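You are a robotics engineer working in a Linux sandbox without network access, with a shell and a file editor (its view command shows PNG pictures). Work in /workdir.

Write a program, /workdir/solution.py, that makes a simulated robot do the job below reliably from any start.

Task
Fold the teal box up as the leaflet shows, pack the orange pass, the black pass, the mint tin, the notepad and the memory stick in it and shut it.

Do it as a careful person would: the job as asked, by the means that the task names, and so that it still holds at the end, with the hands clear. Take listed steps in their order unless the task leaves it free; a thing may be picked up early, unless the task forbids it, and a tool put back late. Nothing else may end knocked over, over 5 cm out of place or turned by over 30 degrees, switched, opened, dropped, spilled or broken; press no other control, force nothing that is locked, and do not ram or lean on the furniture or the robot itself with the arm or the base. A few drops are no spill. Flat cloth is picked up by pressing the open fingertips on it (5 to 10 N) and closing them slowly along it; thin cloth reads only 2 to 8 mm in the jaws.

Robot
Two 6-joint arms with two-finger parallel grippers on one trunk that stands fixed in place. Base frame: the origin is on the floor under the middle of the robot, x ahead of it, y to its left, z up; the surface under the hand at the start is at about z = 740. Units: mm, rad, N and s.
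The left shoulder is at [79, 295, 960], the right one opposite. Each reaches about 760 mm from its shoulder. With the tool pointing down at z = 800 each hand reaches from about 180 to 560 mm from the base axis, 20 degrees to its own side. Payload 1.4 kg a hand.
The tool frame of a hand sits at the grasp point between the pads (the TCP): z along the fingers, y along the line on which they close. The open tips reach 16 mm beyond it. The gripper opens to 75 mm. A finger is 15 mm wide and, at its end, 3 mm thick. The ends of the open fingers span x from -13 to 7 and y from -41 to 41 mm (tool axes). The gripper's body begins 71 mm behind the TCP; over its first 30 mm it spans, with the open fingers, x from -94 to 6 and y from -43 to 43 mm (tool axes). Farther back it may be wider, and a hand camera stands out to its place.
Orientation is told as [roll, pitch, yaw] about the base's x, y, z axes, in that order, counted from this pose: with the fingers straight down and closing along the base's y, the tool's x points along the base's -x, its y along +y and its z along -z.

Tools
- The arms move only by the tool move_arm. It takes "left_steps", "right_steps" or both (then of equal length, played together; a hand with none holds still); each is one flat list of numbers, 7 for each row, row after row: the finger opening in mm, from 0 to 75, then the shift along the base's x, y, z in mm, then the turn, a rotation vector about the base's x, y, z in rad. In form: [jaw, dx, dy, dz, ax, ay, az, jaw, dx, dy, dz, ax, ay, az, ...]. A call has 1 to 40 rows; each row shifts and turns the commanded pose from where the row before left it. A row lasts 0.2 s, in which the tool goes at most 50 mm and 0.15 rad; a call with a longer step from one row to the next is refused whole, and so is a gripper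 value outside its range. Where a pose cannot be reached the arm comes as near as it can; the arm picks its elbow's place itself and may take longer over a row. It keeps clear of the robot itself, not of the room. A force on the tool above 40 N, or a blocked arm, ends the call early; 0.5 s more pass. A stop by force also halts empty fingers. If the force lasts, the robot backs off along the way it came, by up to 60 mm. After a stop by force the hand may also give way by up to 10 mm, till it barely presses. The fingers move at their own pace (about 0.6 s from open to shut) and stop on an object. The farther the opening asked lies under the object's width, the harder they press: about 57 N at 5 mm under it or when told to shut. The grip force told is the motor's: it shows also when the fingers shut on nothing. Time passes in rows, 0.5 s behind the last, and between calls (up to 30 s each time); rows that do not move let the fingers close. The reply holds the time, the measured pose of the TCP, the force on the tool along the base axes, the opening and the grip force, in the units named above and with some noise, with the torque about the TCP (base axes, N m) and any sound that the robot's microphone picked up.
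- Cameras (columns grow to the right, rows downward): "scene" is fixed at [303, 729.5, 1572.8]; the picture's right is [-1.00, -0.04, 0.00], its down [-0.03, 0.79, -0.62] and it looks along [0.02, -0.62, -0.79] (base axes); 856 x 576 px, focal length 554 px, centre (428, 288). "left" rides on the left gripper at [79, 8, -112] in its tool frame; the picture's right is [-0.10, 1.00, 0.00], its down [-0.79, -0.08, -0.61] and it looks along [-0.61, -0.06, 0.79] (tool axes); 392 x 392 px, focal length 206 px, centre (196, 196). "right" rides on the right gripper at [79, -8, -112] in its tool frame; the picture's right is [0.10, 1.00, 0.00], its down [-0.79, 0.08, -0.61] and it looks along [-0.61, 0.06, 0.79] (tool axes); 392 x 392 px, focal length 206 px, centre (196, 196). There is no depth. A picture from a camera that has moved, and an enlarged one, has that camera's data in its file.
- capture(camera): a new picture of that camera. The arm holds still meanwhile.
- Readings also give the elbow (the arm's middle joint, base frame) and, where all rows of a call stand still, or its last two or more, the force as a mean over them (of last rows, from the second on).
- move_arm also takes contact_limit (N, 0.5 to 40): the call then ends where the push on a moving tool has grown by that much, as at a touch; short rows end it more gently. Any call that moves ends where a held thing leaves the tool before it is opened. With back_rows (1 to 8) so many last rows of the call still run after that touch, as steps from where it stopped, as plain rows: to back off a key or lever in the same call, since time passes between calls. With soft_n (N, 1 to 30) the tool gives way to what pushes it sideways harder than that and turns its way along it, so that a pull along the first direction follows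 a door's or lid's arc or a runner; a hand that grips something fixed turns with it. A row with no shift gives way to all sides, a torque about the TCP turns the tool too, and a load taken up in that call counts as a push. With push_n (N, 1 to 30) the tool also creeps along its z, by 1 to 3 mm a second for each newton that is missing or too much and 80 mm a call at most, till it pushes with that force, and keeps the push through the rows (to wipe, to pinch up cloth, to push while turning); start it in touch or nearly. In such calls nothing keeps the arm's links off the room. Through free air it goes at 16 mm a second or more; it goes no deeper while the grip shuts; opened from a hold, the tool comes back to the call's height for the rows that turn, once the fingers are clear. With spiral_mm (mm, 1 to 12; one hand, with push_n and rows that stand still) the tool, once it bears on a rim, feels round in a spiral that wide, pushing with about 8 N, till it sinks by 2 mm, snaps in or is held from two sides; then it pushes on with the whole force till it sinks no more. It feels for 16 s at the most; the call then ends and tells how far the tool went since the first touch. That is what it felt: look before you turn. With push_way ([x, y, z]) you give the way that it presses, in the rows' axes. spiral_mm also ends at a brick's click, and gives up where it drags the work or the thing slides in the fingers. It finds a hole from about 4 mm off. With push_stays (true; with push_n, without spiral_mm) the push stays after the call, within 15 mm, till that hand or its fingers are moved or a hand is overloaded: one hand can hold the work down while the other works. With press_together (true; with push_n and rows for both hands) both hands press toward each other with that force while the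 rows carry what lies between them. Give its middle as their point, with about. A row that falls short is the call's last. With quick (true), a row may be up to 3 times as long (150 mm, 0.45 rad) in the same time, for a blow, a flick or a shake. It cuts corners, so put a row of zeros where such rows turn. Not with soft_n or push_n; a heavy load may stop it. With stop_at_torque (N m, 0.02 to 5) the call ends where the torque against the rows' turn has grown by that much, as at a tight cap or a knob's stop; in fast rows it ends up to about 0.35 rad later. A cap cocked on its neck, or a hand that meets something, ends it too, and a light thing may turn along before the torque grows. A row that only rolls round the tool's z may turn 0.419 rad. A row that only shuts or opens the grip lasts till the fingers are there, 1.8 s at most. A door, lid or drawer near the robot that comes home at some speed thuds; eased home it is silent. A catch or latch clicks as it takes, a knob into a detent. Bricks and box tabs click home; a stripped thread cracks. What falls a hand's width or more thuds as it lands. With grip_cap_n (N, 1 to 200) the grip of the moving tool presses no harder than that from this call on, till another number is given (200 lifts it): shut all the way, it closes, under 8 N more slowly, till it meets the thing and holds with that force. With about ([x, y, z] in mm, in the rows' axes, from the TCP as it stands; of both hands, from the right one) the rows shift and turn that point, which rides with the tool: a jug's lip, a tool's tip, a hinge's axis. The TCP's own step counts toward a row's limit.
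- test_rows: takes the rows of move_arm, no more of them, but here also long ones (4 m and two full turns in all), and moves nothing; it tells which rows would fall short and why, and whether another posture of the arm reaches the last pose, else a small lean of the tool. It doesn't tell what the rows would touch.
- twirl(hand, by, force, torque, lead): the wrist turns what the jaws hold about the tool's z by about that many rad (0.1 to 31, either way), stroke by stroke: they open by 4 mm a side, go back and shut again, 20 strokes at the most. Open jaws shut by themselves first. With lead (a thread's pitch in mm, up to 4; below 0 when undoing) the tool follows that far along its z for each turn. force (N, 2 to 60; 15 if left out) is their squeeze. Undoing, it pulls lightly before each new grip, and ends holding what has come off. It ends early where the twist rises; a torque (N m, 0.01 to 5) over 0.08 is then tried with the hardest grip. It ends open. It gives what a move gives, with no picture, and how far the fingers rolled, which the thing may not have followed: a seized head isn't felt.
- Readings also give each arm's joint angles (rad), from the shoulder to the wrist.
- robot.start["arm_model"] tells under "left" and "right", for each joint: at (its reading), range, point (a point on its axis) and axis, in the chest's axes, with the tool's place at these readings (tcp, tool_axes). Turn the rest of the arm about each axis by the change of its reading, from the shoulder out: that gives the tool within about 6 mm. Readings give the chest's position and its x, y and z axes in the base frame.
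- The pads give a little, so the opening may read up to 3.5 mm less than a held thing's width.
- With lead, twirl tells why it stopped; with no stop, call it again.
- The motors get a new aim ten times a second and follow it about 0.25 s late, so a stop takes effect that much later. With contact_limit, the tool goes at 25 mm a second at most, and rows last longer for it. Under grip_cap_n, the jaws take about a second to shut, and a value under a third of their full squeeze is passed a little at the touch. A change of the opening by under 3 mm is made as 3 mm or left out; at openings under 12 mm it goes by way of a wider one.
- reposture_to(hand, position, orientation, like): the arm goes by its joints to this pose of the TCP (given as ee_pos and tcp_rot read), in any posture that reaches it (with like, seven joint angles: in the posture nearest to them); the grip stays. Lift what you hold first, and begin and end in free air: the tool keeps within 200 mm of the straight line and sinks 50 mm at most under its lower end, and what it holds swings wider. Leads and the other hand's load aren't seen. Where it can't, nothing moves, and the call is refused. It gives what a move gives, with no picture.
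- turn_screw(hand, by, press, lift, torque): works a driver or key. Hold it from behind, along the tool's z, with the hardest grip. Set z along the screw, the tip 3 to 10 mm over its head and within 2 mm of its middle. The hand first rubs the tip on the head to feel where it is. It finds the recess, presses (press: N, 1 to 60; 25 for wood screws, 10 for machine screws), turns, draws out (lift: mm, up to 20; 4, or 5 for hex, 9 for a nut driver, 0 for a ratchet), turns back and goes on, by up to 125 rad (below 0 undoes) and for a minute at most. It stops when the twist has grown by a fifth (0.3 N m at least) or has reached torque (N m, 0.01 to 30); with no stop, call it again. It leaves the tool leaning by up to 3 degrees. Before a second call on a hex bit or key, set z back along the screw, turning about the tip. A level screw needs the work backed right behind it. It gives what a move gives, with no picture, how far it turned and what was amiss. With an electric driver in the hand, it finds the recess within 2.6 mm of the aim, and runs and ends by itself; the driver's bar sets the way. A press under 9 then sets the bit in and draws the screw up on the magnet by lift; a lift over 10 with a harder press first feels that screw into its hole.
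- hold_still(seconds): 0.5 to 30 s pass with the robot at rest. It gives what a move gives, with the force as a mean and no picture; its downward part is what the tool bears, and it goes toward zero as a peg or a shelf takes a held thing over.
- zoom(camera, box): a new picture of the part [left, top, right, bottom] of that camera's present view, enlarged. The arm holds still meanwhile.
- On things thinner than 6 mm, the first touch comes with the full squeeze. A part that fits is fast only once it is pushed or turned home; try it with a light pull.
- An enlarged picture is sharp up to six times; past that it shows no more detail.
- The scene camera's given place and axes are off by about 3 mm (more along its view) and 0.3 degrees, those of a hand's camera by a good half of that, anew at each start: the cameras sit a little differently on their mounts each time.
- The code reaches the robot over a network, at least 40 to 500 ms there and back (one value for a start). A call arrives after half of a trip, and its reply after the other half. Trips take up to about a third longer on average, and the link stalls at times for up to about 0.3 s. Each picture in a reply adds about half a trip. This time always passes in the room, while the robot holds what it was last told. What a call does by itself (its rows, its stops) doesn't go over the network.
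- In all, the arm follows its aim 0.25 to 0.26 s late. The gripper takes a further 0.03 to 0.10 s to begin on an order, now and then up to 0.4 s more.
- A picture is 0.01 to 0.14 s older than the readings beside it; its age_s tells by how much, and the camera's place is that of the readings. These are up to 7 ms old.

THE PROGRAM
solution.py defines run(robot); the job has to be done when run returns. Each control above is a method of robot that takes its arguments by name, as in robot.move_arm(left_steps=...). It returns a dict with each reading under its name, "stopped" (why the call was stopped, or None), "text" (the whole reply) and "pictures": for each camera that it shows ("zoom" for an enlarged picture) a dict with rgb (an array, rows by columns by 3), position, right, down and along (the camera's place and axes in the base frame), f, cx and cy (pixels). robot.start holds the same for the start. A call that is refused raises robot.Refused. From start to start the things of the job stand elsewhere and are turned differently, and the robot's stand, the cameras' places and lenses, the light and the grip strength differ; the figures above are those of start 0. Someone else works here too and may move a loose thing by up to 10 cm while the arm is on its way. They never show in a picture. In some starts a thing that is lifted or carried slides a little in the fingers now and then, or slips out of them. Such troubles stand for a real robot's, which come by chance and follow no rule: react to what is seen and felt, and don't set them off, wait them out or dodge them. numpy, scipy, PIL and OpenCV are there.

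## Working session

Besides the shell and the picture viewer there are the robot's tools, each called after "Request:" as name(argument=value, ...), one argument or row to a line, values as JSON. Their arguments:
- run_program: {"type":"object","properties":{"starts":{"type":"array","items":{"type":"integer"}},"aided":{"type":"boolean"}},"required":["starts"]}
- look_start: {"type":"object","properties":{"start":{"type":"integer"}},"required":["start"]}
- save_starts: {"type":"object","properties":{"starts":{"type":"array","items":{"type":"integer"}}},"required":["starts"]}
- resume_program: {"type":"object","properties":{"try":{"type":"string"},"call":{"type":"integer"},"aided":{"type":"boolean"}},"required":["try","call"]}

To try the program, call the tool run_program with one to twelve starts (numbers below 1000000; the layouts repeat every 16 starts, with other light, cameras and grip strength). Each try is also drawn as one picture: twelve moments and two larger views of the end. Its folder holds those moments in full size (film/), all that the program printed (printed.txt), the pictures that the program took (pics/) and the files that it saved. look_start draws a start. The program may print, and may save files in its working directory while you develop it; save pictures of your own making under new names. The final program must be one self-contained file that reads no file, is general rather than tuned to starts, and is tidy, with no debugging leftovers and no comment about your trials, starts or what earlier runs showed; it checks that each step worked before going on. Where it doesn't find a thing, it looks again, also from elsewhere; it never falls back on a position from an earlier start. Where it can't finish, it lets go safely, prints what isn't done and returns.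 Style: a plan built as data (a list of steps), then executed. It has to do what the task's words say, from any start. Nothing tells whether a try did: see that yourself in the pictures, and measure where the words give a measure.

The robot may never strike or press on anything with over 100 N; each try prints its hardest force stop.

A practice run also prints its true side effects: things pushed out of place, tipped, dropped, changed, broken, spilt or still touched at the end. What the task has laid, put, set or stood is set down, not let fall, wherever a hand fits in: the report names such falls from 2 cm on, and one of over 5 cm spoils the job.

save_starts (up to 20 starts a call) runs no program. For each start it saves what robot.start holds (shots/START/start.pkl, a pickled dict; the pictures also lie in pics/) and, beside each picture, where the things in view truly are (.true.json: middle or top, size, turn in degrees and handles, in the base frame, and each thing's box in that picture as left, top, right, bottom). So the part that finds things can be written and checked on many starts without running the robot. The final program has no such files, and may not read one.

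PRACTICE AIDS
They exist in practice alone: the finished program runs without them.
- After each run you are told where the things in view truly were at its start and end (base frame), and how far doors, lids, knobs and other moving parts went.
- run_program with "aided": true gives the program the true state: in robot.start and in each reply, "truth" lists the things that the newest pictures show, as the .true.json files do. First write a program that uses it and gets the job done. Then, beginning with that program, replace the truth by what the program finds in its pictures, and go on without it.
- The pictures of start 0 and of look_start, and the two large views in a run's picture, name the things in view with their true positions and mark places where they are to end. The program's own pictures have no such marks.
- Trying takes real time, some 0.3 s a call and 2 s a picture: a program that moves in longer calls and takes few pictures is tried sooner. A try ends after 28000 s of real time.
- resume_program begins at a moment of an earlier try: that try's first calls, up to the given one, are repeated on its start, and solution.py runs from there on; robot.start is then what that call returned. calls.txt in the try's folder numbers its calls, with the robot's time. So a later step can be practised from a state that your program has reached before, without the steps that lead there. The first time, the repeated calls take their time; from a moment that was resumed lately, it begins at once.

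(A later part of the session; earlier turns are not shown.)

View /tmp/packed137.png

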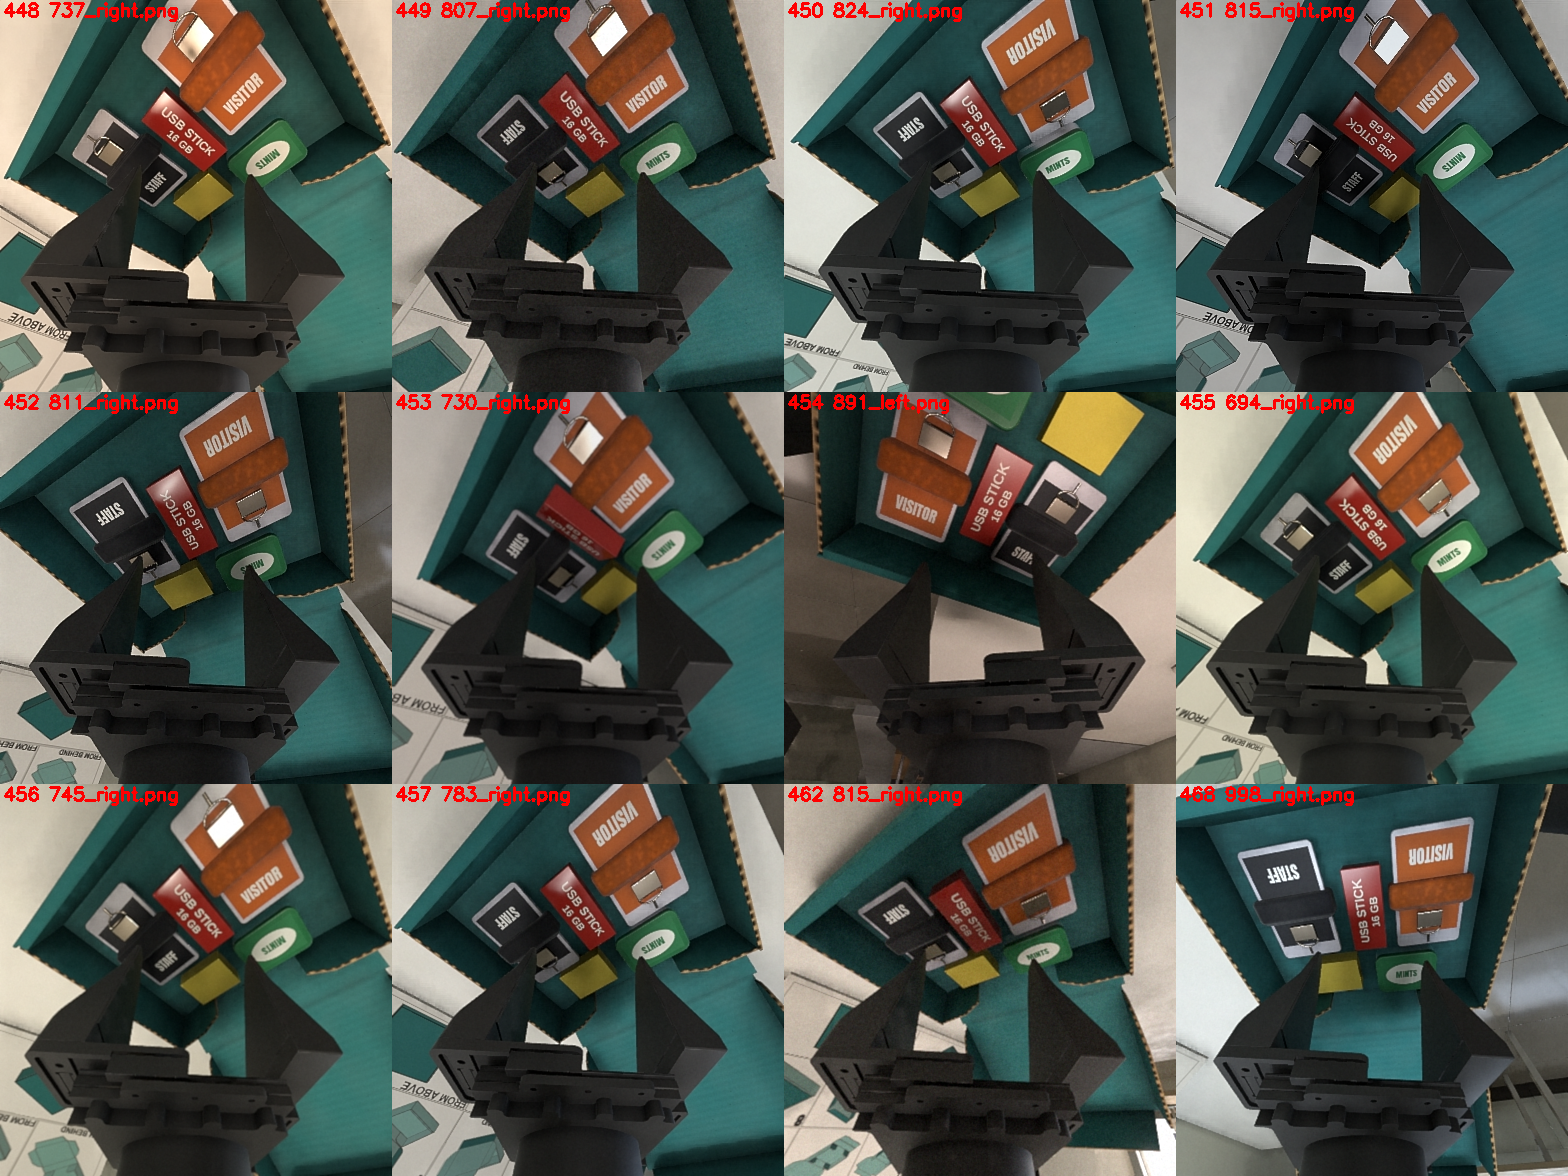

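View /tmp/ends137.png

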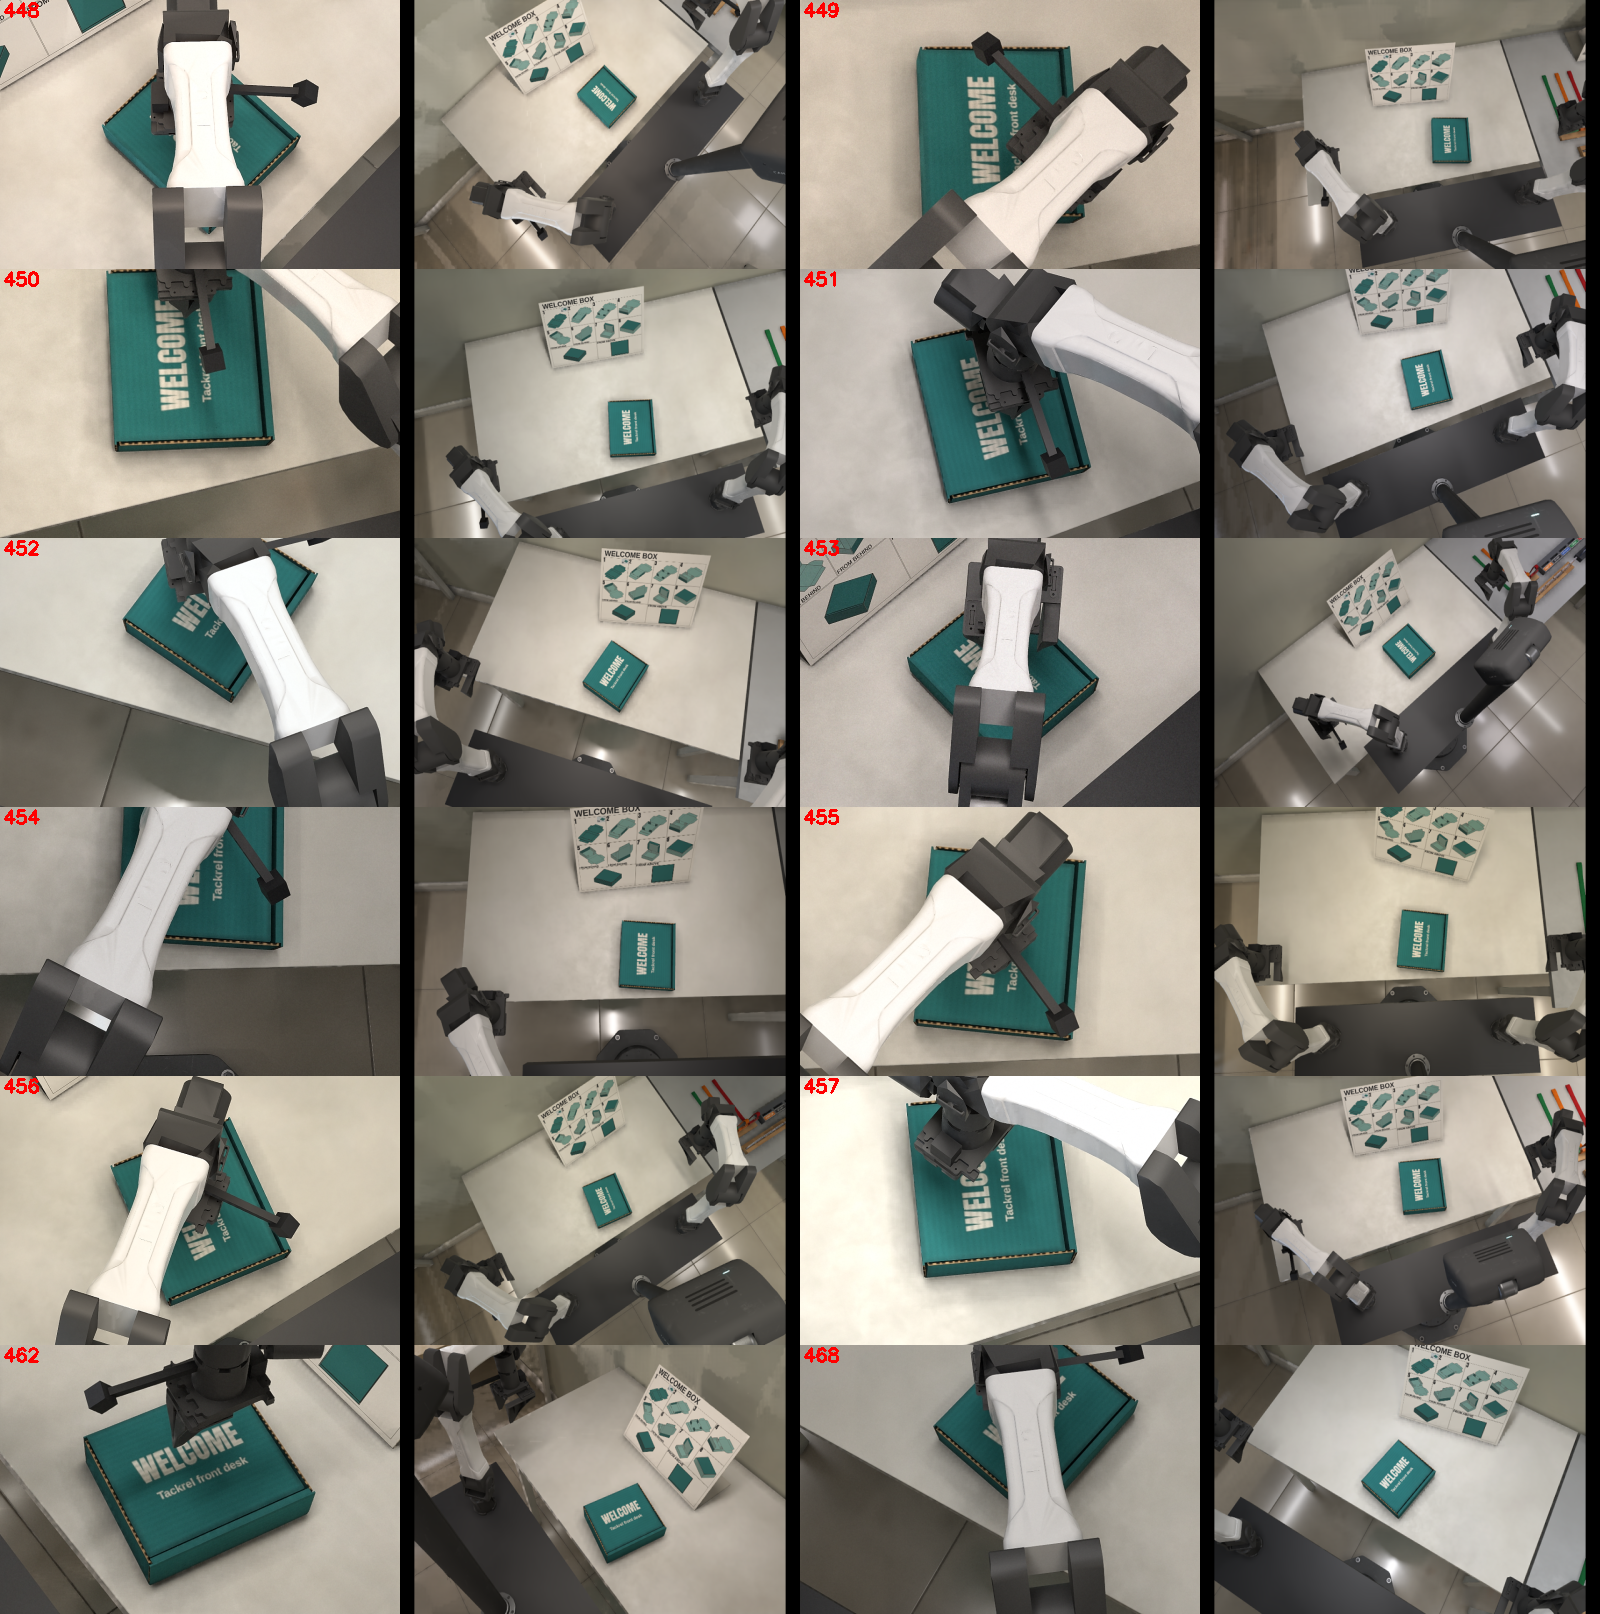

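```bash
cd /workdir; head -3 runs/137_start456/calls.txt; for s in 456 468; do grep -n -i "stop\|force" runs/137_start$s/calls.txt | cut -c1-260 | head -5; done; ls runs/137_start453/pics | grep png | sort -n | tail -22 | tr '\n' ' '; echo; ls runs/137_start462/pics | grep png | sort -n | tail -22| tr '\n' ' '; cat dev/sheet.py; grep -n "TIPPY" solution.py
```

```text
1 1.5 s move_arm
2 3.1 s move_arm
3 3.4 s capture
725_left.png 726_left.png 727_zoom.png 730_right.png 733_left.png 734_right.png 735_zoom.png 739_left.png 740_right.png 741_zoom.png 754_left.png 755_right.png 756_zoom.png 759_left.png 760_zoom.png 763_left.png 764_zoom.png 767_right.png 770_left.png 777_left.png 778_zoom.png 780_left.png 
807_left.png 808_zoom.png 810_left.png 811_left.png 812_zoom.png 815_right.png 819_left.png 820_right.png 821_zoom.png 825_left.png 826_right.png 827_zoom.png 842_left.png 843_right.png 844_zoom.png 846_left.png 849_left.png 850_zoom.png 853_left.png 854_zoom.png 856_left.png 860_right.png import sys,glob,cv2,numpy as np,os
run,a,b=sys.argv[1],int(sys.argv[2]),int(sys.argv[3]); cols=int(sys.argv[4]) if len(sys.argv)>4 else 4; S=int(sys.argv[5]) if len(sys.argv)>5 else 392
fs=[f for f in sorted(glob.glob(f'/workdir/runs/{run}/pics/*.png'),key=lambda f:int(os.path.basename(f).split('_')[0])) if a<=int(os.path.basename(f).split('_')[0])<=b]
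ims=[]
for f in fs:
    im=cv2.imread(f); s=S/max(im.shape[:2]); im=cv2.resize(im,None,fx=s,fy=s,interpolation=cv2.INTER_AREA); c=np.zeros((S,S,3),np.uint8); c[:im.shape[0],:im.shape[1]]=im[:S,:S]
    cv2.putText(c,os.path.basename(f)[:-4],(3,14),0,.5,(0,255,255),1); ims.append(c)
while len(ims)%cols: ims.append(ims[0]*0)
cv2.imwrite('/tmp/a.png',np.vstack([np.hstack(ims[k:k+cols]) for k in range(0,len(ims),cols)]))
1180:TIPPY = ("notepad", "memory stick")
1219:    for outline, (parts, doubt) in grid(coloured(view, name), [(flat, 0)] + [(on_its_side, 0.11)] * (name in TIPPY)):
1879:        on_its_side = name in TIPPY and abs(held - SIZES[name][2]) < 2
```

```bash
cd /workdir; grep -n "^def carries" -A62 solution.py; grep -n "^class Pack" -A48 solution.py
```

```text
1629:def carries(box, name, start, goals, neighbours=(), hands=HANDS):
1630-    """Ways to carry a thing from its frame to one of some others, each of them with a dislike."""
1631-    strokes = []
1632-    for (grip, width, dislike), (goal, worse) in grid(grips(name), goals):
1633-        take, lay = (Point(frame @ grip, -2 * UP, 5, box) for frame in (start, goal))
1634-        over = [point.hover(85 if frame[2, 3] > TABLE else 52) for point, frame in ((take, start), (lay, goal))]
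1635-        fingers = hand_balls(lay.pose, width + 7)[:FINGERS]
1636-        room = min([6] + [(off_block(fingers, frame, size) - RADII[:FINGERS]).min() for other, frame in neighbours for size in blocks(other)])
1637-        strokes.append(Stroke(width + 7, [name, "floor"], dislike + worse - room / 40, (width, goal), come=over[:1], take=[take], over=over[1:], lay=[lay]))
1638-    return Ways(strokes, hands)
1639-
1640-
1641-def drags(box, name, frame, heading, goals):
1642-    """Ways to draw a thing along the table to one of some frames: with the closed fingers on its top or,
1643-    where they lean too far for the pads to bear, hooked over its far edge."""
1644-    strokes = []
1645-    for goal, dislike in goals:
1646-        shift = gap(frame, goal)[:3]
1647-        halves, slant = np.divide(SIZES[name][:2], 2), np.abs(unit(shift) @ frame[:3, :2]) + 0.01
1648-        near, far = (np.maximum(halves - 19, 1) / slant).min(), (halves / slant).min() + 10
1649-        holds = grid((0, 15, 30, 40), (0, -70, 70), [0]) + [(40, 0, near)] + grid((50, 58), [0], [-far])
1650-        for yaw, (lean, aside, ahead) in grid(range(0, 360, 90), holds):
1651-            spot = put(frame, (0, 0, 18)) + ahead * unit(shift)
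1652-            top = Point(tiptoe(spot, tool(heading + aside + yaw, lean, heading + aside)), -6 * UP, 6, box)
1653-            end = top.clear(shift, 6)._replace(push=top.push + 3 * unit(shift))
1654-            strokes.append(Stroke(0, [name], dislike + lean / 300 + abs(aside) / 700 + 0.1 * bool(ahead), (lean, np.sign(ahead)),
1655-                                  come=[top.hover(55)], press=[top, end]))
1656-    return Ways(strokes)
1657-
1658-
1659-# ---------------------------------------------------------------- getting the box and the hands ready
1660-
1661-class Job:
1662-    """The robot at its table."""
1663-
1664-    def __init__(self, robot):
1665-        self.body, self.room = Body(robot), Room(Box(HOME))
1666-        self.hands = Hands(self.body, self.room)
1667-        self.eyes = Eyes(self.hands)
1668-        self.content, self.doubted = 0.0, HOME
1669-        self.done, self.ahead, self.chosen, self.failed = [], [], [], []
1670-
1671-    def settle(self, step):
1672-        """The best strokes for a step. Where the arms lack room for it or for those ahead, the box is slid first."""
1673-        for slides_left in range(4, -1, -1):
1674-            box, tasks = Box(HOME, self.room.box.angles), []
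1675-            for coming in {id(coming): coming for coming in [step] + self.ahead}.values():
1676-                tasks.append(coming.ways(box, self.room))
1677-                box = box.folded(coming.result)
1678-            for ways in filter(None, tasks[0]):
1679-                ways.shun(self.failed)
1680-            here = [self.hands.best(*task, self.room.box.frame @ inv(HOME)) for task in tasks]
1681-            score = min(map(score_of, here)) if self.room.safe(self.room.box.frame) > 0 else -1
1682-            flat = self.room.box.angles["back wall"] < 6
1683-            frame = self.better_place(tasks, score) if score < self.content and slides_left and flat else None
1684-            if frame is None:
1685-                break
1686-            self.slide(frame)
1687-            self.content = 0.08 * slides_left
1688-        if not here[0][1]:
1689-            raise Trouble("the arms have no room")
1690-        self.content, self.ahead, self.chosen = min(here[0][0] - 0.15, 0.3), [], [stroke.how for stroke in here[0][1]]
1691-        return here[0][1]
2208:class Pack(Fetch):
2209-    """A hand lays a thing on the box's floor, at a place and a yaw of the box's axes, clear of the lid's wings and flap."""
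2210-    place: tuple
2211-    yaw: float
2212-    tries = 8
2213-
2214-    def goals(self, frame):
2215-        return [(frame @ pose((*self.place, CARD), rot(np.radians(self.yaw + half) * UP)), 0) for half in (0, 180)]
2216-
2217-    def ways(self, box, room):
2218-        goals = self.goals(box.frame)
2219-        return carries(box, self.name, goals[0][0], goals[:1], hands=[nearer(room.things[self.name][:3, 3])]), None
2220-
2221-    def lack(self, room):
2222-        u, v, _ = put(inv(room.box.frame), footprint(self.name, room.things[self.name])).T
2223-        return max(np.abs(u).max() - 94, -76 - v.min(), v.max() - 88, self.name not in room.laid)
2224-
2225-    def do(self, job):
2226-        def spare(frame):
2227-            points = footprint(self.name, self.goals(frame)[0][0])
2228-            return min([6] + [off_block(points, room.things[other], size).min() for other in room.laid - {self.name} for size in blocks(other)])
2229-
2230-        room = job.room
2231-        job.eyes.inspect(self.name)
2232-        frames = [room.box.frame @ pose((aside, 0, 0)) for aside in range(-6, 7, 2)]
2233-        if not job.carry(self.name, self.goals(max(frames, key=lambda frame: spare(frame) - distance(frame, room.box.frame) / 3))):
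2234-            job.bring(self.name)
2235-
2236-
2237-class Nudge(Step):
2238-    """One hand taps a wing of the raised lid inward, so that it clears the box's side."""
2239-    ranges, tries, slack, tapped = LID_RANGES, 3, 1, False
2240-
2241-    def lack(self, room):
2242-        return float(not self.tapped)
2243-
2244-    def ways(self, box, room):
2245-        strokes = []
2246-        for yaw, lean, along in grid(range(0, 360, 45), [(0, 0)] + grid((18, 34, 50), range(0, 360, 30)), (-25, 25)):
2247-            push = pushing(box.folded({self.name: 86}), self.name, self.peak, tool(yaw, *lean), (28, along), 2)
2248-            far, first = (push[0].clear(-back * push[0].way) for back in (36, 16))
2249-            strokes.append(Stroke(0, [self.name], lean[0] / 200, (yaw, *lean, along), come=[far.clear(40 * UP), first], push=push))
2250-        return Ways(strokes), None
2251-
2252-    def do(self, job):
2253-        (work,) = job.approach(self)
2254-        job.hands.follow(work.hand, work.come + work.push)
2255-        job.hands.follow(work.hand, work.come[::-1])
2256-        self.tapped = True
```

```bash
cd /workdir/dev; python3 sheet.py 137_start453 695 735 6 300; cp /tmp/a.png /tmp/s453.png; python3 sheet.py 137_start462 778 821 6 300; cp /tmp/a.png /tmp/s462.png
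```

```text
(no output)
```

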